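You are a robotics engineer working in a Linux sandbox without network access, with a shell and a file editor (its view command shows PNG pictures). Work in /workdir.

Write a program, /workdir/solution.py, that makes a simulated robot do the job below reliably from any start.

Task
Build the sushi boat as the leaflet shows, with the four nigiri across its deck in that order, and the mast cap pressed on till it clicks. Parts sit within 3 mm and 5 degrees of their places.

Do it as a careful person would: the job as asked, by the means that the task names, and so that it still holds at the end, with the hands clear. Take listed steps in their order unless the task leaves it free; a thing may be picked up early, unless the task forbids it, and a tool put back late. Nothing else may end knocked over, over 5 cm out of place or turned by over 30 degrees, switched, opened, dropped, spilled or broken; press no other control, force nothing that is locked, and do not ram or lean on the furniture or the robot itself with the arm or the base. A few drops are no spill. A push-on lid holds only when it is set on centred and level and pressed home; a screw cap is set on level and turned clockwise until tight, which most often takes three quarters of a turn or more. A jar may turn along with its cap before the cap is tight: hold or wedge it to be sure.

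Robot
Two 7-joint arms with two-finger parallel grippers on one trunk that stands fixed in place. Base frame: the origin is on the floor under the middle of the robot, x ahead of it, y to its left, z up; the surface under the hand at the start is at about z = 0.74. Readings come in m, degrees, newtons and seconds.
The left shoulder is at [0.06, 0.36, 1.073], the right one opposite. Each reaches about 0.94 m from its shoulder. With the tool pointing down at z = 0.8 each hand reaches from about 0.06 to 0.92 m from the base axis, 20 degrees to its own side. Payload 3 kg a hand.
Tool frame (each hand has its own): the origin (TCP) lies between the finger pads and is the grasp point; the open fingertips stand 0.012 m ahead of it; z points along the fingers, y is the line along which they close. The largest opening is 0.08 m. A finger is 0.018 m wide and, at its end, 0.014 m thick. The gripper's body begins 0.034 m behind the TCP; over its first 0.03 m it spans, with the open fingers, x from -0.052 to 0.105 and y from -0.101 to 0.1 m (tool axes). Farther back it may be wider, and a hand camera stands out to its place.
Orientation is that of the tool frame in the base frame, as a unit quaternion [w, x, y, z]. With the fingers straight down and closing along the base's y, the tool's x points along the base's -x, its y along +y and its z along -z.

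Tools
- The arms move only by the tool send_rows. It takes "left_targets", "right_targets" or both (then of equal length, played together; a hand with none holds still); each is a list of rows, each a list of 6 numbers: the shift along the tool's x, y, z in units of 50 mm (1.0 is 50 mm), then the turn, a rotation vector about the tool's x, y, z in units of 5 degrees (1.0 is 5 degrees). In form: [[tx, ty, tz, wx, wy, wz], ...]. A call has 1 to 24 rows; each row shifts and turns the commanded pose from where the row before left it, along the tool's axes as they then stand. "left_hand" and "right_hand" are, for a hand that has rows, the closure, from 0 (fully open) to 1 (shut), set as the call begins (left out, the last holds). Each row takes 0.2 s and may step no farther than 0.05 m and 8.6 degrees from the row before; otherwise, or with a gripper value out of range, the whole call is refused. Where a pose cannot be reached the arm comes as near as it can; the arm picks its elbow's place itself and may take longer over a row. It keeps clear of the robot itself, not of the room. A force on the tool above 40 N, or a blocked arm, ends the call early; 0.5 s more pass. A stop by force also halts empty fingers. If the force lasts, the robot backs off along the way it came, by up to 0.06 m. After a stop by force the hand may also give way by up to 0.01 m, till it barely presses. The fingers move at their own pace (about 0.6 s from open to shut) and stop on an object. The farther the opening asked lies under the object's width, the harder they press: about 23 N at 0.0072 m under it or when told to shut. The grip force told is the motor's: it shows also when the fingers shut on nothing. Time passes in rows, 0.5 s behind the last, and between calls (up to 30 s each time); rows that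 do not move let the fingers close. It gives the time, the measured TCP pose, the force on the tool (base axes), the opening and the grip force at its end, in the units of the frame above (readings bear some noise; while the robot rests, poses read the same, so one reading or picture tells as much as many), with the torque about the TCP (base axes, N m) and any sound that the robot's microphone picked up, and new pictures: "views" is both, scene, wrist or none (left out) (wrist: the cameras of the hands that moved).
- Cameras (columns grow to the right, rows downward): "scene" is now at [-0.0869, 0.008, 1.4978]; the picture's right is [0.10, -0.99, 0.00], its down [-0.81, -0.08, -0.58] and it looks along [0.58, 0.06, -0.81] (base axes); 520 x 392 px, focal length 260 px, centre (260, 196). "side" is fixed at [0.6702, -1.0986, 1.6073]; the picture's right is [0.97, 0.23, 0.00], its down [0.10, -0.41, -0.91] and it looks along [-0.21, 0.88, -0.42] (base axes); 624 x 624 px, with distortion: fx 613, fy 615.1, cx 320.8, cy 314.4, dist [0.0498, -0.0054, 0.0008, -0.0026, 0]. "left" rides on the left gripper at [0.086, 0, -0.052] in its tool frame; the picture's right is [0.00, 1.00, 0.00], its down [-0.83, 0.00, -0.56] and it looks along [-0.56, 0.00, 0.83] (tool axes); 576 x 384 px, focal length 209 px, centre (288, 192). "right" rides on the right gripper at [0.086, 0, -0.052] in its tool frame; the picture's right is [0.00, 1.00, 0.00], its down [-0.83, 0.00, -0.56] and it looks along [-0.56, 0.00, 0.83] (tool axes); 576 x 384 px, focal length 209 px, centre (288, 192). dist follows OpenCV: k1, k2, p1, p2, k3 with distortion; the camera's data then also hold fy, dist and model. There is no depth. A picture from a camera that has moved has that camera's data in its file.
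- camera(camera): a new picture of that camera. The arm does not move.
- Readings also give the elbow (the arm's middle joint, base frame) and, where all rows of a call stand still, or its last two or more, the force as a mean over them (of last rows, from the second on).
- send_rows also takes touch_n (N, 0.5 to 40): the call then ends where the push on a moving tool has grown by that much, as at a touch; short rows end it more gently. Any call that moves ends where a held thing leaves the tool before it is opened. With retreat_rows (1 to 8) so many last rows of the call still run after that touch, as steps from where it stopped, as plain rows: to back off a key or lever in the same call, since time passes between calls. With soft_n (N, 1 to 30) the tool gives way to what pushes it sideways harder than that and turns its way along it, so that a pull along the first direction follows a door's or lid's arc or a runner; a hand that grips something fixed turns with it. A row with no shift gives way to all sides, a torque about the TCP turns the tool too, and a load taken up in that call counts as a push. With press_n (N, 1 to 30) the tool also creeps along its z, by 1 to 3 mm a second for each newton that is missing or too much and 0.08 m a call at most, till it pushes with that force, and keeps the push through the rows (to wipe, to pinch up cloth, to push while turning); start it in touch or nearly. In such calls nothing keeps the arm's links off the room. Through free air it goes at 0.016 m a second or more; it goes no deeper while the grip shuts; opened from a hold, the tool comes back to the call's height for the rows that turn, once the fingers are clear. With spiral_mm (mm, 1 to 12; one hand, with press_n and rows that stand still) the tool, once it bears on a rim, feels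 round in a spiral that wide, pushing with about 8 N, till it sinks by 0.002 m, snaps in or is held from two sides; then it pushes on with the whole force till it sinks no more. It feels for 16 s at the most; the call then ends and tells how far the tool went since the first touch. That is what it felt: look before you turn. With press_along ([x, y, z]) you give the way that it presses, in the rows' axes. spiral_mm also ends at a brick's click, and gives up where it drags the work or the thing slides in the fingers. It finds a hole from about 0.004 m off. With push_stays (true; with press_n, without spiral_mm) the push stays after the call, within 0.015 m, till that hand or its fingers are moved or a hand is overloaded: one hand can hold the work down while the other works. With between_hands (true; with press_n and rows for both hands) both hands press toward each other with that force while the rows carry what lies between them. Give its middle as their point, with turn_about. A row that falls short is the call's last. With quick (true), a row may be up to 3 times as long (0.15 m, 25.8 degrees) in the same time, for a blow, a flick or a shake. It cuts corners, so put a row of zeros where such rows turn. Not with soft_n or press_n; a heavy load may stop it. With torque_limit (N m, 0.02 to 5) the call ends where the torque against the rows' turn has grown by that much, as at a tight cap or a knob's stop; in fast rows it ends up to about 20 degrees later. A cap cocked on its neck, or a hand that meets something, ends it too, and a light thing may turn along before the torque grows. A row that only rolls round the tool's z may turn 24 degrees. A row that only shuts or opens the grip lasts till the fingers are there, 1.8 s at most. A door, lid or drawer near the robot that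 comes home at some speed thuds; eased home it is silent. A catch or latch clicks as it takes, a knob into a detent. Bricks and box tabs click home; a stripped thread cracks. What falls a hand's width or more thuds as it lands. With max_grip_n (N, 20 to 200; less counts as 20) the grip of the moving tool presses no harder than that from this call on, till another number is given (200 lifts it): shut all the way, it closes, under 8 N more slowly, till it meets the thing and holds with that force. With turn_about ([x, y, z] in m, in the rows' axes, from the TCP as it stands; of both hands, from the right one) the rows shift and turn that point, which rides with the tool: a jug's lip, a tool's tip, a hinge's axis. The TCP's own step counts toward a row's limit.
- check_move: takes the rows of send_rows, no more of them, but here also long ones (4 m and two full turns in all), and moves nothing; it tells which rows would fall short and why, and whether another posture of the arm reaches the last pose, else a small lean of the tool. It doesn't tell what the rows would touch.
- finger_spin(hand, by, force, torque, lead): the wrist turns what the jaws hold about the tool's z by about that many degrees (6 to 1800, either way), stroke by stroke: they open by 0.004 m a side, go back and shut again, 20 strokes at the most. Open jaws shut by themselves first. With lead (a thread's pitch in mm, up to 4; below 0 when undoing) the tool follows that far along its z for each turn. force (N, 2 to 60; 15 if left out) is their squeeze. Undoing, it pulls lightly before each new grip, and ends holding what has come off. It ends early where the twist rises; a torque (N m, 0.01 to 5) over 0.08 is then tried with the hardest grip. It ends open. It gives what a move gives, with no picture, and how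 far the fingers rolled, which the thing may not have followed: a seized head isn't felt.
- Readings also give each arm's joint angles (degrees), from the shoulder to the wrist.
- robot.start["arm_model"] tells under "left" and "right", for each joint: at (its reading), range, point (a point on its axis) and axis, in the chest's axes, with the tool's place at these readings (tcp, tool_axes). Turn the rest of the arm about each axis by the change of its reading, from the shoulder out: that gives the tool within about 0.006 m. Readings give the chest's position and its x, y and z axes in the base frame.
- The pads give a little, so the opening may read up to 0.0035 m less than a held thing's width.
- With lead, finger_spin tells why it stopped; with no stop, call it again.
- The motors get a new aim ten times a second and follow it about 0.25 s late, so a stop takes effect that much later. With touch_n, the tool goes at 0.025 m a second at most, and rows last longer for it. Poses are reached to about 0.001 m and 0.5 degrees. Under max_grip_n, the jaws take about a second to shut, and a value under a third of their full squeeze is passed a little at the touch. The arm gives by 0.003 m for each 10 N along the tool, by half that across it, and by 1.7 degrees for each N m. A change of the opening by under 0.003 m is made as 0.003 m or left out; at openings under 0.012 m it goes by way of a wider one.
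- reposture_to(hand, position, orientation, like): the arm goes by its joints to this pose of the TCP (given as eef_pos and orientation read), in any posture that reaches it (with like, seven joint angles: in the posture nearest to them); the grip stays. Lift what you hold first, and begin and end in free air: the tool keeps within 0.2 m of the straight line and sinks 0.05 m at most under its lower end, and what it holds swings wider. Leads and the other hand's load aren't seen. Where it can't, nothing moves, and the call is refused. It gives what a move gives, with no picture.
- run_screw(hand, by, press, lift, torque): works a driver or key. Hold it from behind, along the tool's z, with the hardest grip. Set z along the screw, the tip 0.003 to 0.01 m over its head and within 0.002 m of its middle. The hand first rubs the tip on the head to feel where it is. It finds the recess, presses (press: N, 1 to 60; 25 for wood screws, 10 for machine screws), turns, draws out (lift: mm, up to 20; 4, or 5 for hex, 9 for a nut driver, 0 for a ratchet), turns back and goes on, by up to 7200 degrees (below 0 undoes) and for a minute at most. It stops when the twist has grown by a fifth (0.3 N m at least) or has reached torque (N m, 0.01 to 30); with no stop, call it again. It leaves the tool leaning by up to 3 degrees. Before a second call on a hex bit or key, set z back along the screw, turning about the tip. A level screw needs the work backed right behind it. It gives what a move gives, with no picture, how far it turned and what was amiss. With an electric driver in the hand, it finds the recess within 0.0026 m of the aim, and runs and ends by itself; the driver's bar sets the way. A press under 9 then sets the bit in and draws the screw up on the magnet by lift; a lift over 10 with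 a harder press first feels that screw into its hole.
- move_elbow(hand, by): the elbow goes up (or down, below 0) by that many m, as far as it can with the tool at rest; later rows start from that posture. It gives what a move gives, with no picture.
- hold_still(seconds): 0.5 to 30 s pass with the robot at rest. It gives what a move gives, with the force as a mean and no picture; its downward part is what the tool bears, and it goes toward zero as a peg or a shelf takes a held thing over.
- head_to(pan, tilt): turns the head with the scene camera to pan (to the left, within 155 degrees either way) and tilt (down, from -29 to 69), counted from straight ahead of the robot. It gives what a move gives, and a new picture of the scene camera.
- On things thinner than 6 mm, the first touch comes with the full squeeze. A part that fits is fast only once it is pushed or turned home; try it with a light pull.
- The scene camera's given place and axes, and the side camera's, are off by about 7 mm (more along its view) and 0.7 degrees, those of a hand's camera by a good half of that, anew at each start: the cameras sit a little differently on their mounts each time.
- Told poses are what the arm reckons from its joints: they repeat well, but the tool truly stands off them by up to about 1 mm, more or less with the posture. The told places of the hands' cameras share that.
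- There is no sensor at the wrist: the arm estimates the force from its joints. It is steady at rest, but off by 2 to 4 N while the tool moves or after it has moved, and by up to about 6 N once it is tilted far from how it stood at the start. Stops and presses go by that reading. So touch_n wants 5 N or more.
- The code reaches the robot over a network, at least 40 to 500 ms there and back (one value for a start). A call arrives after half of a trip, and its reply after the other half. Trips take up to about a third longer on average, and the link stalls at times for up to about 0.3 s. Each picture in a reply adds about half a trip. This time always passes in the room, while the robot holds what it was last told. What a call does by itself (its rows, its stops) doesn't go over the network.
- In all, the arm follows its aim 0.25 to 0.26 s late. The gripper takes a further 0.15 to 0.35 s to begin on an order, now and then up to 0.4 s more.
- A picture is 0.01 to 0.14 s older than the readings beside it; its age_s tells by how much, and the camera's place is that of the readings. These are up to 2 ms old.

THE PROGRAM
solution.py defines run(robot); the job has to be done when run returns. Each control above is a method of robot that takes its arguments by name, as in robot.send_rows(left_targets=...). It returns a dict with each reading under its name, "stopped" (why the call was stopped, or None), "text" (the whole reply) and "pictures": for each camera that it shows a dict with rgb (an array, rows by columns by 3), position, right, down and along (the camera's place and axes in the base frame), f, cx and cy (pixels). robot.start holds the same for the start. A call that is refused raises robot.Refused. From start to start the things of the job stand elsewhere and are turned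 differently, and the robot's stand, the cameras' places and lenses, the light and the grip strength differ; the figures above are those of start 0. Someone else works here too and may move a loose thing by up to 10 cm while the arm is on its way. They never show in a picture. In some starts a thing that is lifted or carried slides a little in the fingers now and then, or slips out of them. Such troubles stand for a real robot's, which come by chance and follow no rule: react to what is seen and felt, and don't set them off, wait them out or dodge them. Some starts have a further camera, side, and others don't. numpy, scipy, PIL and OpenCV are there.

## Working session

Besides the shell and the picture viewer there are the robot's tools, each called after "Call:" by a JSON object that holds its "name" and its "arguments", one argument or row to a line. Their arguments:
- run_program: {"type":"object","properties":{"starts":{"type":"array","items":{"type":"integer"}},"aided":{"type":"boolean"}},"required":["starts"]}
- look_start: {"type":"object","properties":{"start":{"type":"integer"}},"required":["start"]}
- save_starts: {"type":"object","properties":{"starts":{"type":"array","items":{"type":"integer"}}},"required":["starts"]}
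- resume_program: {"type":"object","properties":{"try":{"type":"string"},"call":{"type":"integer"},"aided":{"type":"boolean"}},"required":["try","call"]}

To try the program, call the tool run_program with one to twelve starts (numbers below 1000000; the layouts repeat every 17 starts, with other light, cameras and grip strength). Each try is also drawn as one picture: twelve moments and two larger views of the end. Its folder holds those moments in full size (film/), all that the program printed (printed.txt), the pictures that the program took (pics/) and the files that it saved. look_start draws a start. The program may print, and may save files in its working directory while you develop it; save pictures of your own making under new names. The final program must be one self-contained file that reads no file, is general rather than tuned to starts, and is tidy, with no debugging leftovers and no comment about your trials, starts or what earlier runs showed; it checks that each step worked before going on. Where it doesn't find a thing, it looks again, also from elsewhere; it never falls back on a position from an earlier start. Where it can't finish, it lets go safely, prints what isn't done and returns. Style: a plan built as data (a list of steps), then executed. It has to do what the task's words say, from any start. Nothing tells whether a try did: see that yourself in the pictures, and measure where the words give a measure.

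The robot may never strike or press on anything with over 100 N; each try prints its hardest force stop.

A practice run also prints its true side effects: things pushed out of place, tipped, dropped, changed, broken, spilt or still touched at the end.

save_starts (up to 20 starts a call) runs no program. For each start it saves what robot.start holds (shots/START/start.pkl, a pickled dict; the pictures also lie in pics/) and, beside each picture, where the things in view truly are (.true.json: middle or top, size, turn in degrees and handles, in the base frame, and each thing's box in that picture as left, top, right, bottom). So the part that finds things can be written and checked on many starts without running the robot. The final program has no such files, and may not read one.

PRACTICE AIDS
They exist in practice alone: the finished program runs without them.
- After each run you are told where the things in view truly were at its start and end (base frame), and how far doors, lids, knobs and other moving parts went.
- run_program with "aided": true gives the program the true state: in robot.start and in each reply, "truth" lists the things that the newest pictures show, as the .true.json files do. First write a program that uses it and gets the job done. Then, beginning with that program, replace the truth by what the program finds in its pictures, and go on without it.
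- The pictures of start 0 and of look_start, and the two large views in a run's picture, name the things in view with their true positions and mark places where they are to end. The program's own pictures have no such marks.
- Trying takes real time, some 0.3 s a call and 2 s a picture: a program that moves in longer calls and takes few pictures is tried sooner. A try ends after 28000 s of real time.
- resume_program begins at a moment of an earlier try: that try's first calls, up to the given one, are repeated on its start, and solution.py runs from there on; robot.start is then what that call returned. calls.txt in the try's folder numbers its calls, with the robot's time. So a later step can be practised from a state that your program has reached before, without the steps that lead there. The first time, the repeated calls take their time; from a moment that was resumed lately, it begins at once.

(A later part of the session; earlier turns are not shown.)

```bash
cd /workdir && sed -n 1,420p src/n_job.py
```

```text
# ---------------------------------------------------------------- doing the job

SURVEY = [(0.48, 0.33, 0), (0.53, 0.42, -90), (0.62, 0.33, 180), (0.56, 0.02, 180), (0.55, 0.02, 0), (0.53, 0.25, 90)]
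ANY_LEVEL = (0, 12, HULL_TOP)
FIRST_FOUND = ('slate', 'deck', *RAILINGS, 'roof', 'cabin')
FEELERS = ((0, 0), (0, 0), (1.5, 0), (-1.5, 0), (0, 1.3), (0, -1.3), (3.2, 0), (-3.2, 0))  # mm along, across the pads


@dataclass
class Step:
    action: Callable
    part: str = 'parts'
    seat: tuple = (0, 0, 0)  # mm, in the frame of the base
    depth: float = 0         # mm that the part slides in or on
    push: float = 6          # N
    on: str = 'hull'         # what bears the part

    def __str__(self):
        return f'{self.action.__name__} {self.part}'.replace('_', ' ')


class Builder:
    def __init__(self, robot):
        self.robot, self.scene = robot, Scene()
        self.arms = [Arm(robot, side) for side in ('left', 'right')]

    def base(self, step):
        """The mast and the sail have some play, so each is the base for what goes on it; else the hull is."""
        return self.scene[step.on if self.scene[step.on].hangs else 'hull']

    def goal(self, step):
        return self.base(step).pose @ shift(*np.multiply(step.seat, MM))

    def arm_near(self, point):
        return self.arms[int(point[1] < 0)]

    # ---- moving and looking

    def travel(self, arm, goal):
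        others = [other.body() for other in self.arms if other is not arm and not other.at_home]
        arm.travel(goal, np.vstack([self.scene.obstacles(), *others]))

    def withdraw(self, arm):
        if not arm.at_home:
            self.travel(arm, arm.home)

    def go(self, arm, goal):
        for other in self.arms:
            if other is not arm:
                self.withdraw(other)
        self.travel(arm, goal)

    def look_near(self, arm, tool, height):
        """Pictures from both sides, and then from this height (m) above a pose of the tool."""
        aside, above = tool[:3, 1], raised(tool, height)
        back, views = unit(np.cross(aside, UP)), []
        level = max(0, -tool[:3, 2] @ back) ** 2
        for side in (1, -1):
            offsets = ((50 + 35 * level) * back + 35 * side * aside + (20 - 45 * level) * UP,
                       90 * level * back + 45 * side * aside + 30 * UP)
            poses = (shift(*offset * MM) @ above for offset in offsets)
            pose = next((pose for pose in poses if arm.can_reach(pose, self.scene.obstacles())), None)
            if pose is not None:
                self.go(arm, pose)
                views.append(arm.take_picture())
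        self.go(arm, above)
        return views + [arm.take_picture()]

    def look_over(self, arm, stations, distance):
        """Pictures from high up; a station is a point to look at and a bearing to look along."""
        views = []
        for point, bearing in stations:
            pose = arm.camera.viewpoint(np.array(point), distance, bearing, 70)
            if arm.can_reach(pose, self.scene.obstacles()):
                self.go(arm, pose)
                views.append(arm.take_picture())
        return views

    def look_round(self, arm, point, distance):
        first = RANDOM.uniform(-135, -45)
        return self.look_over(arm, [(point, first + 90 * k) for k in range(4)], distance)

    def look_everywhere(self, arms, distance=0.36):
        return [view for arm in arms for view in self.look_over(
            arm, [((x, arm.outward * y, TABLE), arm.outward * bearing) for x, y, bearing in SURVEY], distance)]

    def spot(self, thing, views, lifts=(0, 12), near=UP, radius=np.inf):
        """Looks for a thing in these pictures, and tells whether it is there."""
        model, others = self.scene.as_built(thing)
        lifts = lifts if thing.rests or len(lifts) == 1 else [0]
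        pose = find(model, views, others, lifts, near, radius) if views else None
        if pose is not None:
            self.scene.relocate(thing, pose)
        return pose is not None

    def locate(self, thing, views, near=UP, radius=np.inf):
        """Like spot, for a thing that has been seen before and may since have come to lie anywhere."""
        perched = thing.stands or thing.shape.lowest(thing.pose) > LEVELS[-1] + 0.02
        if perched and self.refit(thing, UPRIGHT, views) and self.shows(thing, views):
            return True
        return self.spot(thing, views, ANY_LEVEL, near, radius)

    def search(self, thing, arm, near):
        """Finds a thing that isn't where it was thought to be: round that place, then everywhere, till it is clear."""
        thing.allow_falls()
        before, doubtful, views = thing.pose, [], []
        for distance, radius in ((0.36, 0.2), (0.24, 0.2), (None, np.inf)):
            views = (self.look_round(arm, (*near[:2], TABLE), distance) if distance
                     else views + self.look_everywhere([arm] if arm.load else self.arms))
            if self.locate(thing, views, near, radius):
                support = edge_support(thing, views, self.scene.known())
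                if support > 1.6 * thing.sharpness:
                    return
                doubtful.append((thing.pose, support))
                self.scene.relocate(thing, before)
        if not doubtful:
            raise Setback(f'cannot find the {thing.name}')
        self.scene.relocate(thing, max(doubtful, key=merit_of)[0])

    def survey(self, step):
        """Finds everything, and from the same pictures how the cameras sit on the hands."""
        scene, views = self.scene, [arm.take_picture() for arm in self.arms]

        def must_spot(name, lifts=(0, 12)):
            for distance in (0.42, 0.33, None):
                if self.spot(scene[name], views, lifts):
                    return
                if distance:
                    views.extend(self.look_everywhere(self.arms, distance))
            raise Setback(f'cannot find the {name}')

        def calibrate(names, reaches):
            for name in names:
                scene[name].pose = levelled(scene[name])
            cameras = [arm.camera for arm in self.arms]
            adjust({scene[name]: FLAT for name in names}, views, scene.known(), reaches, cameras)

        views += self.look_everywhere(self.arms)
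        must_spot('hull')
        calibrate(['hull'], (14, 12, 12, 10, 10, 8, 8, 6, 6, 4, 4, 3, 3, 2))
        scene['hull'].sharpness = Thing.sharpness
        for name in ('leaflet', *FIRST_FOUND):
            must_spot(name)
        calibrate(['hull', *FIRST_FOUND], (8, 8, 6, 6, 5, 5, 4, 4, 3, 3, 2, 2, 1.5, 1.5))
        for name in NIGIRI:
            must_spot(name)
        must_spot('sail', [SAIL_ON_STAND[2, 3] / MM])
        stands = [scene['stand'].at(pose @ inverse(SAIL_ON_STAND)) for pose in scene['sail'].pose @ scene['sail'].spins]
        scene['stand'].pose = max(stands, key=lambda stand: fit(stand, LEVEL, views, scene.known())).pose
        scene['mast'].pose, scene['sail'].pose = scene['stand'].pose @ [MAST_IN_STAND, SAIL_ON_STAND]
        must_spot('cap')
        scene.mark_ground()

    def refit(self, thing, slack, views):
        """Corrects the pose of a thing if these pictures show it near there, and tells whether they do."""
        trial = thing.at(thing.pose)
        shown = track(trial, slack, views, self.scene.known()) > thing.sharpness
        if shown:
            self.scene.relocate(thing, trial.pose)
        return shown

    def refit_base(self, arm, step, views):
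        """Corrects the pose of the hull, where it is in view, and of the part that the step builds on."""
        scene, hull, base = self.scene, self.scene['hull'], self.base(step)
        scene.relocate(hull, levelled(hull))
        in_view = sum(len(view.edges_of(hull, scene.known())) for view in views) > 60
        shown = not in_view or self.refit(hull, LEVEL, views)
        if not shown or (base is not hull and not self.refit(base, IN_SOCKET, views)):
            self.search(hull, arm, hull.middle)
            raise Setback(f'the {base.name} was not where it had been')

    def follow_load(self, arm, view):
        """Follows what the arm holds if it has slid in the fingers, and tells whether it still sits well there."""
        if not arm.feels() or arm.opening < 0.8 * arm.gripped:
            return False
        downs = -np.array([arm.pose[2, :3], arm.taken.tool[2, :3]])
        pose = pose_in_hand(arm.load, view, self.scene.known(), downs[:1 if downs[0] @ downs[1] > 0.97 else 2])
        if pose is not None:
            arm.load.pose = pose
        return pose is not None

    def refit_load(self, arm, view):
        if not self.follow_load(arm, view):
            raise Setback(f'the {arm.load.name} has slipped')

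    # ---- taking and leaving

    def shows(self, thing, views, edges_alone=0.5):
        return shows(thing, views, self.scene.known(thing), edges_alone)

    def gone(self, thing, view):
        """Whether the picture shows the place of a thing without it."""
        in_view, unhidden = (len(view.edges_of(thing, others)) for others in ([], self.scene.known()))
        return unhidden > in_view / 2 and not self.shows(thing, [view])

    def approach(self, thing, hold):
        """Goes above a thing and looks again. Gives the hold as it is now, or None if that one won't do any more."""
        arm, before = hold.arm, thing.middle
        roomy = arm.clearance(raised(hold.tool, 0.05), self.scene.obstacles(), FULLY_OPEN) > 0.005
        arm.set_fingers(FULLY_OPEN if roomy else hold.opening)
        views = self.look_near(arm, hold.tool, 0.05)
        if not self.locate(thing, views, before, 0.14) or self.gone(thing, views[-1]):
            self.search(thing, arm, before)
            return None
        again = holds(thing, thing.pose, [hold.grip], [arm], self.scene.obstacles(thing), ROOMS_TO_KEEP)
        return next((new for new in again if np.less(apart(new.tool, hold.tool), (0.02, 20)).all()), None)

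    def close_on(self, thing, hold):
        """Brings the open fingers the last of the way to a hold, and shuts them."""
        arm, width = hold.arm, hold.grip.width
        if not arm.move(hold.tool, 0.004, touch=6) and apart(arm.pose, hold.tool)[0] > 2 * MM:
            raise Setback(f'a finger met something at the {thing.name}')
        if thing.soft:
            arm.squeeze_gently(width, hold.opening)
        else:
            arm.set_fingers(0)
        if not (arm.feels() and 0.5 * width < arm.opening < width + 5 * MM):
            arm.set_fingers(hold.opening)
            raise Setback(f'missed the {thing.name}')
        arm.load, arm.taken, arm.gripped, thing.held = thing, hold, arm.opening, True
        thing.pose = shift(*(inverse(arm.pose) @ hold.tool)[:3, 3] * [1, 0, 1]) @ inverse(hold.grip.pose)

    def grasp(self, thing, hold, depth):
        """Takes hold of a thing and lifts it clear of the depth (mm) that it is sunk in or on something."""
        arm = hold.arm
        arm.set_fingers(hold.opening)
        top = apply(thing.pose, thing.shape.corners)[:, 2].max()
        arm.settle(raised(hold.tool, np.clip(top + 0.017 - hold.tool[2, 3], 0.02, 0.04)))
        if self.gone(thing, arm.take_picture()):
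            raise Setback(f'the {thing.name} is no longer there')
        self.close_on(thing, hold)
        adjust({thing: JUST_GRIPPED}, [arm.take_picture()], self.scene.known())
        arm.move(raised(arm.aim, (depth + 25) * MM), 0.005)
        self.refit_load(arm, arm.take_picture())

    def pull_out(self, thing):
        """Draws a thing out into the open with the shut fingers on its top."""
        tip, pull = way_out(self.scene, thing, self.arms)
        arm, pressing = tip.arm, raised(tip.tool, -(1.5 if thing.soft else 4) * MM)
        arm.set_fingers(0)
        self.go(arm, raised(tip.tool, 0.025))
        arm.move(pressing, 0.003)
        arm.move(pull @ pressing, 0.004)
        thing.pose = pull @ thing.pose
        arm.move(raised(arm.aim, 0.04), 0.01)
        self.search(thing, arm, thing.middle)

    def hand_over(self, giver):
        """Holds the load out, and has the other hand take it."""
        thing, hold, views = giver.load, giver.leave.onward, []
        taker = hold.arm
        self.go(giver, giver.leave.pose @ inverse(thing.pose))
        self.refit_load(giver, giver.take_picture())
        offered = replace(thing, pose=giver.pose @ thing.pose @ hold.pose, held=False)
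        taker.set_fingers(hold.opening)
        self.travel(taker, offered.pose @ hold.grip.pose @ STAND_OFF)
        try:
            for distance in (0.06, 0.03):
                taker.move(offered.pose @ hold.grip.pose @ shift(z=-distance))
                views.append(taker.take_picture())
            track(offered, FREE, views, self.scene.known(thing))
            self.close_on(thing, replace(hold, pose=offered.pose))
            giver.load = None
            taker.taken = taker.leave = replace(hold, pose=giver.taken.pose)
        finally:
            empty = hold if giver.load else giver.taken
            empty.arm.set_fingers(empty.opening)
            empty.arm.move(empty.arm.aim @ STAND_OFF, 0.01)
            self.withdraw(empty.arm)
        fit(thing, BETWEEN_PADS, [taker.take_picture()], self.scene.known())
        found = [] if thing.hangs else self.parking_holds(taker)
        taker.leave = replace(min(found, key=cost_of, default=taker.leave), parking=bool(found))

    def lower(self, arm, pose, depth=0, push=6):
        """Sets the load down at a pose, the last mm of depth in or on its seat, or else lifts it off again."""
        thing = arm.load
        home = pose @ inverse(thing.pose)
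        arm.settle(raised(home, (depth + 4) * MM))
        if thing.soft:
            with suppress(Setback):  # so light a grip may lose its load as that lands
                arm.move(home, 0.002, touch=push)
            return True
        for force in (push, 2 * push)[:1 if thing.name == 'cap' else 2]:
            arm.move(raised(home, -(4 + 0.6 * force) * MM), 0.002, touch=force)
            if not depth:
                return True
            self.refit_load(arm, arm.take_picture())
            proud = (arm.pose @ thing.pose - pose)[2, 3] / MM
            if (-4 if thing.hangs or thing.round else -10) < proud < 2:  # a slim thing can sink beside its seat
                return True
            if not 0 < proud < depth - 2:
                break
        arm.move(raised(arm.aim, (depth + 10 - proud) * MM), 0.005, rest=0)
        return False

    def release(self, arm, opening):
        """Opens the fingers where they are, and rises till they are clear."""
        thing, arm.load = arm.load, None
        thing.pose, thing.held = arm.pose @ thing.pose, False
        thing.misses.clear()
        arm.set_fingers(opening)
        arm.move(raised(arm.aim, 0.045), 0.01)

    def held_holds(self, arm, pose):
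        """The ways to bring what the arm holds, as it now sits in the fingers, to a pose."""
        grip = Grip(inverse(arm.load.pose), arm.opening + 1.5 * MM)
        return holds(arm.load, pose, [grip], [arm], self.scene.obstacles(), ROOMS_TO_LEAVE)

    def parking_holds(self, arm):
        """The ways to set what the arm holds down on an open part of the table."""
        thing, scene = arm.load, self.scene
        found = self.held_holds(arm, arm.leave.pose) if arm.leave.parking else []
        for rest, spot in itertools.product(thing.rests or thing.falls[:1], scene.free_spots(thing, arm.aim[:3, 3])):
            found = found or [replace(hold, cost=hold.cost + extra) for pose in scene.parking_poses(thing, rest, spot)
                              for leaning, extra in tipped(thing, pose) for hold in self.held_holds(arm, leaning)]
        return found

    def park(self, arm):
        """Sets what the arm holds down in the open, or else where it came from."""
        thing, hold = arm.load, min(self.parking_holds(arm), key=cost_of, default=arm.taken)
        depth = STAND_DEPTH * thing.at(hold.pose).stands
        self.go(arm, raised(hold.pose, (depth + 25) * MM) @ inverse(thing.pose))
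        self.refit_load(arm, arm.take_picture())
        if not self.lower(arm, hold.pose, depth):
            raise Setback(f'cannot put the {thing.name} back')
        self.release(arm, hold.opening + 6 * MM)
        thing.pose = hold.pose if depth else levelled(thing)

    def line_up(self, arm, step, spin):
        """Brings the held part, turned by spin, just over its seat, and corrects both poses on the way down."""
        thing = arm.load

        def hovering(height):
            return raised(self.goal(step) @ spin, (step.depth + height) * MM) @ inverse(thing.pose)

        views = self.look_near(arm, hovering(0), 0.025)
        for height in (14, 7, None):
            self.refit_load(arm, views[-1])
            if thing.hangs or thing.round:
                fit(thing, HANGING if thing.hangs else ROLLING, views, self.scene.known())
            self.refit_base(arm, step, views)
            if height:
                arm.settle(hovering(height))
                views.append(arm.take_picture())

    def insert(self, arm, step):
        """Pushes the held part home. Where it meets the rim of its seat, it is tried again a little to the side."""
        thing = arm.load
        for x, y in FEELERS:
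            found = self.held_holds(arm, self.goal(step))
            if not found:
                break
            spin = inverse(self.goal(step)) @ found[0].pose
            self.line_up(arm, step, spin)
            across = arm.aim[:3, 1]
            aside = shift(*(x * np.cross(across, UP) + y * across) * MM)
            if self.lower(arm, aside @ self.goal(step) @ spin, step.depth, step.push):
                return self.release(arm, found[0].opening)
        if not found or thing.name != 'mast':  # the mast cannot stand by itself, so it stays in the hand
            self.park(arm)
        raise Setback(f'the {thing.name} did not go home')

    def in_place(self, step, arm, views):
        """Whether the pictures show the part on its seat; if they don't, it counts as loose again."""
        scene, thing = self.scene, self.scene[step.part]
        self.refit_base(arm, step, views)
        before, goal = thing.pose, self.goal(step)
        thing.pose = goal
        shown = self.refit(thing, UPRIGHT if thing.soft else SEATED, views) and self.shows(thing, views, 0.62)
        error = (thing.middle - apply(goal, thing.shape.middle)) / MM
        angle = min(apart(thing.pose @ spin, goal)[1] for spin in thing.spins)
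        near = np.linalg.norm(error[:2]) < (1.9 if thing.soft else 2.3) and -5 < error[2] < 3
        good = shown and near and (angle < 4 or thing.round)
        scene.built = [part for part in scene.built if part is not thing] + [thing] * bool(good)
        thing.pose = goal if good else before
        return good

    def shed(self, arm):
        """Finds a load that has left the fingers. One that is still in them is first set back by touch alone."""
        thing, origin = arm.load, arm.taken
        if arm.feels():
            if np.linalg.norm((arm.aim - origin.tool)[:2, 3]) > 5 * MM:
                with suppress(Setback):
                    self.go(arm, raised(origin.tool, 0.06))
            arm.move(raised(arm.aim, (origin.tool - arm.aim)[2, 3]), 0.002, touch=6)
        place = apply(arm.pose, thing.middle)
        arm.load, thing.held = None, False
        thing.pose = min(origin.pose, arm.leave.pose, key=lambda pose: np.linalg.norm(pose[:3, 3] - place))
        arm.set_fingers(origin.opening)
        arm.move(raised(arm.aim, 0.03), 0.01, touch=10)
        self.search(thing, arm, place)

    def recover(self):
        """Backs off after a setback, and gives up a load that has slipped or that will go nowhere."""
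        for arm in self.arms:
            if arm.load and (arm.stalls > 6 or not self.follow_load(arm, arm.take_picture())):
                self.shed(arm)
            elif arm.aim[2, 3] < 1.0:
                arm.move(raised(arm.aim, 0.03), 0.01, touch=10)

    def persist(self, attempt, tries=14):
        """Repeats an attempt till it succeeds."""
        trouble = None
        for _ in range(tries):
            try:
                if trouble:
                    self.recover()
                trouble = None
                if attempt():
                    return
            except Setback as setback:
                trouble = setback
                print('Setback:', setback)
        raise Setback(trouble or 'too many tries')

    def pick_up(self, step, take, leave):
        """Takes hold of a part, unless a close look shows that it needs another grip or is in its place already."""
        thing, arm = self.scene[step.part], take.arm
```

```bash
cd /workdir && sed -n 420,600p src/n_job.py; cat src/g_fit.py
```

```text
        thing, arm = self.scene[step.part], take.arm
        thing.misses[arm, take.grip] += 1
        hold = self.approach(thing, take)
        seated = np.linalg.norm((thing.pose - self.goal(step))[:3, 3]) < 0.012
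        if not (seated and self.in_place(step, arm, self.look_near(arm, arm.aim, 0))) and hold:
            arm.leave, arm.stalls = leave, 0
            self.grasp(thing, hold, step.depth if seated else STAND_DEPTH * thing.stands)
            thing.misses[arm, take.grip] -= 1

    def ways(self, step, direct):
        """The holds to take and leave a part by. Where there are none, it is looked at anew, and then drawn out."""
        thing = self.scene[step.part]
        _, take, leave = choose(self.scene, thing, self.goal(step), self.arms, direct)
        if not take:
            self.search(thing, self.arm_near(thing.middle), thing.middle)
            _, take, leave = choose(self.scene, thing, self.goal(step), self.arms, direct)
        if not take:
            self.pull_out(thing)
            _, take, leave = choose(self.scene, thing, self.goal(step), self.arms, direct)
        return take, leave

    def carry(self, step, direct=True):
        """Takes a part to its seat, or to an open place on the way. Tells whether it got where it was meant to."""
        thing = self.scene[step.part]
        if not thing.held:
            take, leave = self.ways(step, direct)
            if take:
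                self.pick_up(step, take, leave)
            if not thing.held:
                return thing in self.scene.built
        arm = next(arm for arm in self.arms if arm.load)
        arm.stalls += 1
        if arm.leave.parking or arm.stalls > 3:
            self.park(arm)
            return not direct
        if arm.leave.onward:
            self.hand_over(arm)
            return False
        self.insert(arm, step)
        return self.stays(step, arm, self.look_near(arm, arm.aim, 0.01))

    def shut_in(self, step):
        """The later steps whose parts would be hard to get at once this step is done."""
        scene, part = self.scene, self.scene[step.part]
        seated = apply(self.goal(step), part.shape.skin.points)
        for later in PLAN[PLAN.index(step) + 1:]:
            thing = scene.things.get(later.part)
            if later.action is step.action and not thing.hangs and cKDTree(seated).query(thing.middle)[0] < 0.2:
                afterwards = np.vstack([scene.obstacles(thing, part), seated])
                now, then = (holds(thing, thing.pose, thing.grips, self.arms, obstacles, ROOMS_TO_TAKE)
                             for obstacles in (scene.obstacles(thing), afterwards))
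                if now and (not then or then[0].cost > now[0].cost + 4):
                    yield later

    def stays(self, step, arm, views):
        """Whether a part that was built in is in its place: by these pictures, or else by more from all round."""
        thing = self.scene[step.part]
        for distance in (None, 0.21, 0.18):
            with suppress(Setback):
                if self.in_place(step, arm, self.look_round(arm, thing.middle, distance) if distance else views):
                    return True
        self.scene.built = [part for part in self.scene.built if part is not thing]
        return False

    def undone(self, steps):
        """Those of the steps whose parts have left their places. What bears a part that is in place is so, too."""
        middle = apply(self.scene['hull'].pose, (-0.04, 0, 0))
        arm, sound = self.arm_near(middle), {'cap'} if self.clicked else set()
        views = self.look_round(arm, middle, 0.24)
        for step in reversed(steps):
            if step.part in sound or self.stays(step, arm, views):
                sound |= {step.part, step.on}
        return [step for step in steps if step.part not in sound]

    def mend(self, steps):
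        """Builds in again what has come undone of these steps, and tells whether nothing had."""
        undone = self.undone(steps)
        for step in reversed(undone):
            thing = self.scene[step.part]
            self.search(thing, self.arm_near(thing.middle), thing.middle)
            if step is not undone[0] and thing.shape.lowest(thing.pose) > TABLE + 0.02:
                self.persist(lambda: self.carry(step, direct=False))
        for step in undone:
            self.build_in(step)
        return not undone

    # ---- the steps

    def build_in(self, step):
        for later in self.shut_in(step):
            self.persist(lambda: self.carry(later, direct=False))
        try:
            self.persist(lambda: self.carry(step), tries=8)
        except Setback:
            self.let_go()
            self.inspect(step)
            self.persist(lambda: self.carry(step))

    def inspect(self, step):
        """Looks over all that was built in before this step, and mends it if need be."""
        steps = [earlier for earlier in PLAN[:PLAN.index(step)] if earlier.action is Builder.build_in]
        self.persist(lambda: self.mend(steps), tries=5)

    def press_home(self, step):
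        """Presses on the cap's tip with the shut fingers, harder and harder, till it clicks."""
        cap = self.scene[step.part]
        on_tip = grips((0, 0, cap.shape.high[2] / MM + 12), 0)

        def attempt():
            found = holds(cap, self.goal(step), on_tip, self.arms, self.scene.obstacles(cap), ROOMS_TO_LEAVE)
            if not found:
                raise Setback('found no way to press the cap')
            arm = found[0].arm
            seat = inverse(self.goal(step)) @ found[0].tool
            if not self.stays(step, arm, self.look_near(arm, found[0].tool, 0.025)):
                return self.build_in(step)
            self.go(arm, raised(self.goal(step) @ seat, 0.025))
            arm.set_fingers(0)
            arm.settle(raised(self.goal(step) @ seat, 0.006))
            touched = not arm.move(raised(arm.aim, -0.014), 0.002, touch=6)
            for force in (12, 18, 24, 30):
                if touched and not self.clicked:
                    arm.press(force)
            arm.move(raised(self.goal(step) @ seat, 0.04), 0.01)
            return self.clicked

        self.persist(lambda: self.clicked or attempt(), tries=5)

    @property
    def clicked(self):
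        return any('snap' in arm.sounds for arm in self.arms)

    def let_go(self):
        """Sets down whatever is still held, and takes the hands away."""
        for arm in self.arms:
            with suppress(Setback):
                self.persist(lambda: not arm.load or self.park(arm), tries=4)
            with suppress(Setback):
                self.persist(lambda: not arm.load or self.shed(arm), tries=3)
            with suppress(Setback):
                self.persist(lambda: arm.at_home or self.withdraw(arm), tries=5)


PLAN = [
    Step(Builder.survey),
    Step(Builder.build_in, 'deck', (0, 0, -12), depth=12, push=10),
    Step(Builder.build_in, RAILINGS[0], (0, PIN_Y, 0), depth=10, push=12),
    Step(Builder.build_in, RAILINGS[1], (0, -PIN_Y, 0), depth=10, push=12),
    Step(Builder.build_in, 'cabin', (PEG, 0, 0), depth=10, push=8),
    Step(Builder.build_in, 'roof', (PEG, 0, 38), depth=8, push=8, on='cabin'),
    *(Step(Builder.build_in, name, (x, 0, 0), on='deck') for name, x in zip(NIGIRI, (-69, -23, 23, 69))),
    Step(Builder.build_in, 'mast', (SOCKET, 0, -12), depth=26, push=9),
    Step(Builder.build_in, 'sail', (0, 0, 80), depth=101, push=8, on='mast'),
    Step(Builder.build_in, 'cap', (0, 0, 93), depth=8, on='sail'),
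    Step(Builder.press_home, 'cap', (0, 0, 93), depth=8, on='sail'),
    Step(Builder.inspect),
]


def run(robot):
    builder = Builder(robot)
    for number, step in enumerate(PLAN):
        try:
            step.action(builder, step)
        except Setback as setback:
            print(f'Stopped: {setback}. Not done:', ', '.join(map(str, PLAN[number:])))
            break
    builder.let_go()


# ---------------------------------------------------------------- fitting poses
# The rows of a slack are the ways in which a pose may be off: mm along, then degrees about, the axes of its frame.

FIT_UNITS = np.repeat([MM, DEG], 3)
FREE = np.diag([5, 5, 4, 8, 8, 8])
LEVEL = np.diag([8, 8, 0.5, 0.2, 0.2, 8])
FLAT = np.diag([8, 8, 0.002, 0.002, 0.002, 8])
UPRIGHT = np.diag([2, 2, 0.3, 0.02, 0.02, 3])
SEATED = np.diag([2, 2, 2, 1, 1, 3])
IN_SOCKET = np.diag([1, 1, 0.4, 0.3, 0.3, 0.5])
JUST_GRIPPED = np.diag([0.1, 0.5, 0.03, 0.03, 0.03, 0.1])
STEADY = np.diag([0.2] * 6)
BETWEEN_PADS = np.diag([4, 0.2, 4, 0.3, 5, 0.3])
HANGING = np.diag([0.05, 0.05, 0.3, 0.1, 3, 0.1])
ROLLING = np.diag([0.3, 0.3, 0.3, 0.03, 0.03, 4])
MOUNT_SLACK = np.diag([3, 3, 7, 0.3, 0.3, 0.3])


def stiffness_of(*slacks):
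    return block_diag(*(np.linalg.inv(slack.T @ slack) for slack in slacks))


def nudged(thing, step):
    """The thing's pose after a shift and a turn about its pivot."""
    return shift(*thing.pivot) @ from_vector(step * FIT_UNITS) @ shift(*-thing.pivot) @ thing.pose


class Trace:
    """Edge points of a thing in a picture, and how fast they move across their edges with its pose or the camera's."""

    def __init__(self, thing, view, index):
        frame, edges = view.frame(thing), thing.shape.edges
        pose = frame @ thing.pose
        points = apply(pose, edges.points[index])
        self.image, self.numbers = view.image, edges.numbers[index]
        self.span = 3 * MM * view.lens.focal / np.median(points[:, 2])
        self.pixels, self.normals = edge_normals(points, edges.tangents[index] @ pose[:3, :3].T, view.lens)
        slopes = pixel_slopes(points, self.normals, view.lens)
        twists = np.cross(points - apply(frame, thing.pivot), slopes)
        self.by_thing = np.c_[slopes @ frame[:3, :3], twists @ frame[:3, :3]] * FIT_UNITS
        self.by_camera = -np.c_[slopes, np.cross(points, slopes)] * FIT_UNITS

    def contrasts(self, reach):
        return contrasts(self.image, self.pixels, self.normals, reach, self.span)

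    def match(self, reach):
        """Offsets to the edges in the picture, and how far each can be trusted."""
        offsets, contrast = likeliest_edges(self.contrasts(reach + 0.5), reach)
        weights = np.minimum(1, contrast / max(0.12, 0.05 * reach)) ** 2 / (1 + (offsets / (0.3 * reach)) ** 2) ** 2
        return offsets, weights * np.where(crowded(self.pixels, self.normals, self.numbers), 0.1, 1)


def traces(thing, views, scene):
    shown = [(view, view.edges_of(thing, scene)) for view in views]
    return [Trace(thing, view, index) for view, index in shown if len(index) > 3]


def scan(thing, slack, views, scene, reach=24):
    """Moves a thing to where, within its slack, its edges meet the most contrast."""
    found, random = traces(thing, views, scene), np.random.default_rng(0)
    if not found:
        return
    keep = random.permutation(sum(len(trace.pixels) for trace in found))[:800]
    slopes = np.vstack([trace.by_thing for trace in found])[keep]
    profiles = np.vstack([trace.contrasts(reach) for trace in found])[keep]
    profiles = profiles / (profiles + 0.15)
    profiles[:, [0, -1]] = profiles.mean()
    steps, stiffness = np.zeros((1, 6)), stiffness_of(slack)
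    for scale, blur in ((1, 3), (0.5, 2.5), (0.3, 2), (0.2, 1.5), (0.1, 1), (0.05, 1)):
        steps = np.vstack([steps, random.choice(steps, 1200) + random.normal(size=(1200, len(slack))) @ slack * scale])
        places = np.clip(np.rint(2 * (steps @ slopes.T + reach)), 0, 4 * reach).astype(int)
        scores = gaussian_filter1d(profiles, blur, axis=1)[np.arange(len(keep)), places].mean(axis=1)
        steps = steps[np.argsort(0.002 * (steps @ stiffness * steps).sum(axis=1) - scores)[:20]]
    thing.pose = nudged(thing, steps[0])


def adjust(slacks, views, scene, reaches=(3, 3, 2, 2, 1.5, 1.5), cameras=()):
    """Moves things, each with its slack, and cameras on their mounts, till the edges fall on those in the pictures."""
    movers = [*slacks, *cameras]
    stiffness = stiffness_of(*slacks.values(), *[MOUNT_SLACK] * len(cameras))
    moved = np.zeros((len(movers), 6))
    for number, reach in enumerate(reaches):
        if number % 4 == 0:
            shown = {(thing, view): view.edges_of(thing, scene) for thing in slacks for view in views}
        matrix, pull = stiffness.copy(), -stiffness @ moved.ravel()
        for (thing, view), index in shown.items():
            if len(index) > 3:
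                trace = Trace(thing, view, index)
                offsets, weights = trace.match(reach)
                slopes = np.zeros((len(index), len(movers), 6))
                slopes[:, movers.index(thing)] = trace.by_thing
                if view.camera in cameras:
                    slopes[:, movers.index(view.camera)] = trace.by_camera
                slopes = slopes.reshape(len(index), -1)
                matrix += slopes.T @ (slopes * weights[:, None])
                pull += slopes.T @ (weights * offsets)
        steps = np.linalg.solve(matrix, pull).reshape(-1, 6)
        moved += steps
        for mover, step in zip(movers, steps):
            if mover in slacks:
                mover.pose = nudged(mover, step)
            else:
                mover.mount = mover.mount @ from_vector(step * FIT_UNITS)


def edge_support(thing, views, scene):
    """The share of the thing's edges in view that the pictures show. Out of the hand, its ends count like its sides."""
    found = traces(thing, views, scene)
    if not found:
        return 0
    across = unit(np.vstack([trace.by_thing[:, :3] for trace in found]))
    rarity = (across @ np.linalg.inv(across.T @ across / len(across) + 0.02 * np.eye(3)) * across).sum(axis=1)
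    hits = np.concatenate([trace.match(3)[1] > 0.08 for trace in found])
    return np.average(hits, weights=None if thing.held else rarity)


def fit(thing, slack, views, scene):
    """Fits a thing to the edges in the pictures and gives the support that it finds there."""
    scan(thing, slack, views, scene)
    adjust({thing: slack}, views, scene)
    return edge_support(thing, views, scene)


def track(thing, slack, views, scene):
    """Like fit, but keeps to the edges nearest to the thing's pose unless others bear it out clearly better."""
    near, far = thing.at(thing.pose), thing.at(thing.pose)
    adjust({near: slack}, views, scene)
    supports = edge_support(near, views, scene), fit(far, slack, views, scene)
    support, thing.pose = (supports[1], far.pose) if supports[1] > supports[0] + 0.1 else (supports[0], near.pose)
    return support


def pose_in_hand(thing, view, scene, downs):
    """Where a held thing is now: as before, or clearly slid or swung between the pads; None if it is neither."""
    steady = thing.at(thing.pose)
    adjust({steady: STEADY}, [view], scene)
    support, in_view = edge_support(steady, [view], scene), len(view.edges_of(steady, scene)) + 1
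    absent = in_view > 15 and support < 0.3 * thing.sharpness
    best = max(support / 0.65, 0.55), None if absent else thing.pose
    swinging = np.diag([0, 0, 0, 0.5, 8 if thing.soft else 0.3, 0])
    sliding = np.vstack([STEADY, np.pad(3 * downs, ((0, 0), (0, 3))), swinging])
    starts = [(shift(*down * slide * MM) @ turn('y', swing), sliding, 1)
              for down, slide, swing in itertools.product(downs, (0, 5, 10), (0, -20, 20) if thing.soft else (0,))]
    starts += [(shift(x * MM) @ turn('y', swing), BETWEEN_PADS, 0.85)
               for x, swing in ((-4, 0), (4, 0), (0, -10), (0, 10))]
    for start, slack, trust in starts if best[0] < 1 else []:
        trial = thing.at(start @ thing.pose)
        support = trust * fit(trial, slack, [view], scene) * min(1, len(view.edges_of(trial, scene)) / in_view)
        best = max(best, (support, trial.pose), key=itemgetter(0))
    return best[1]
```

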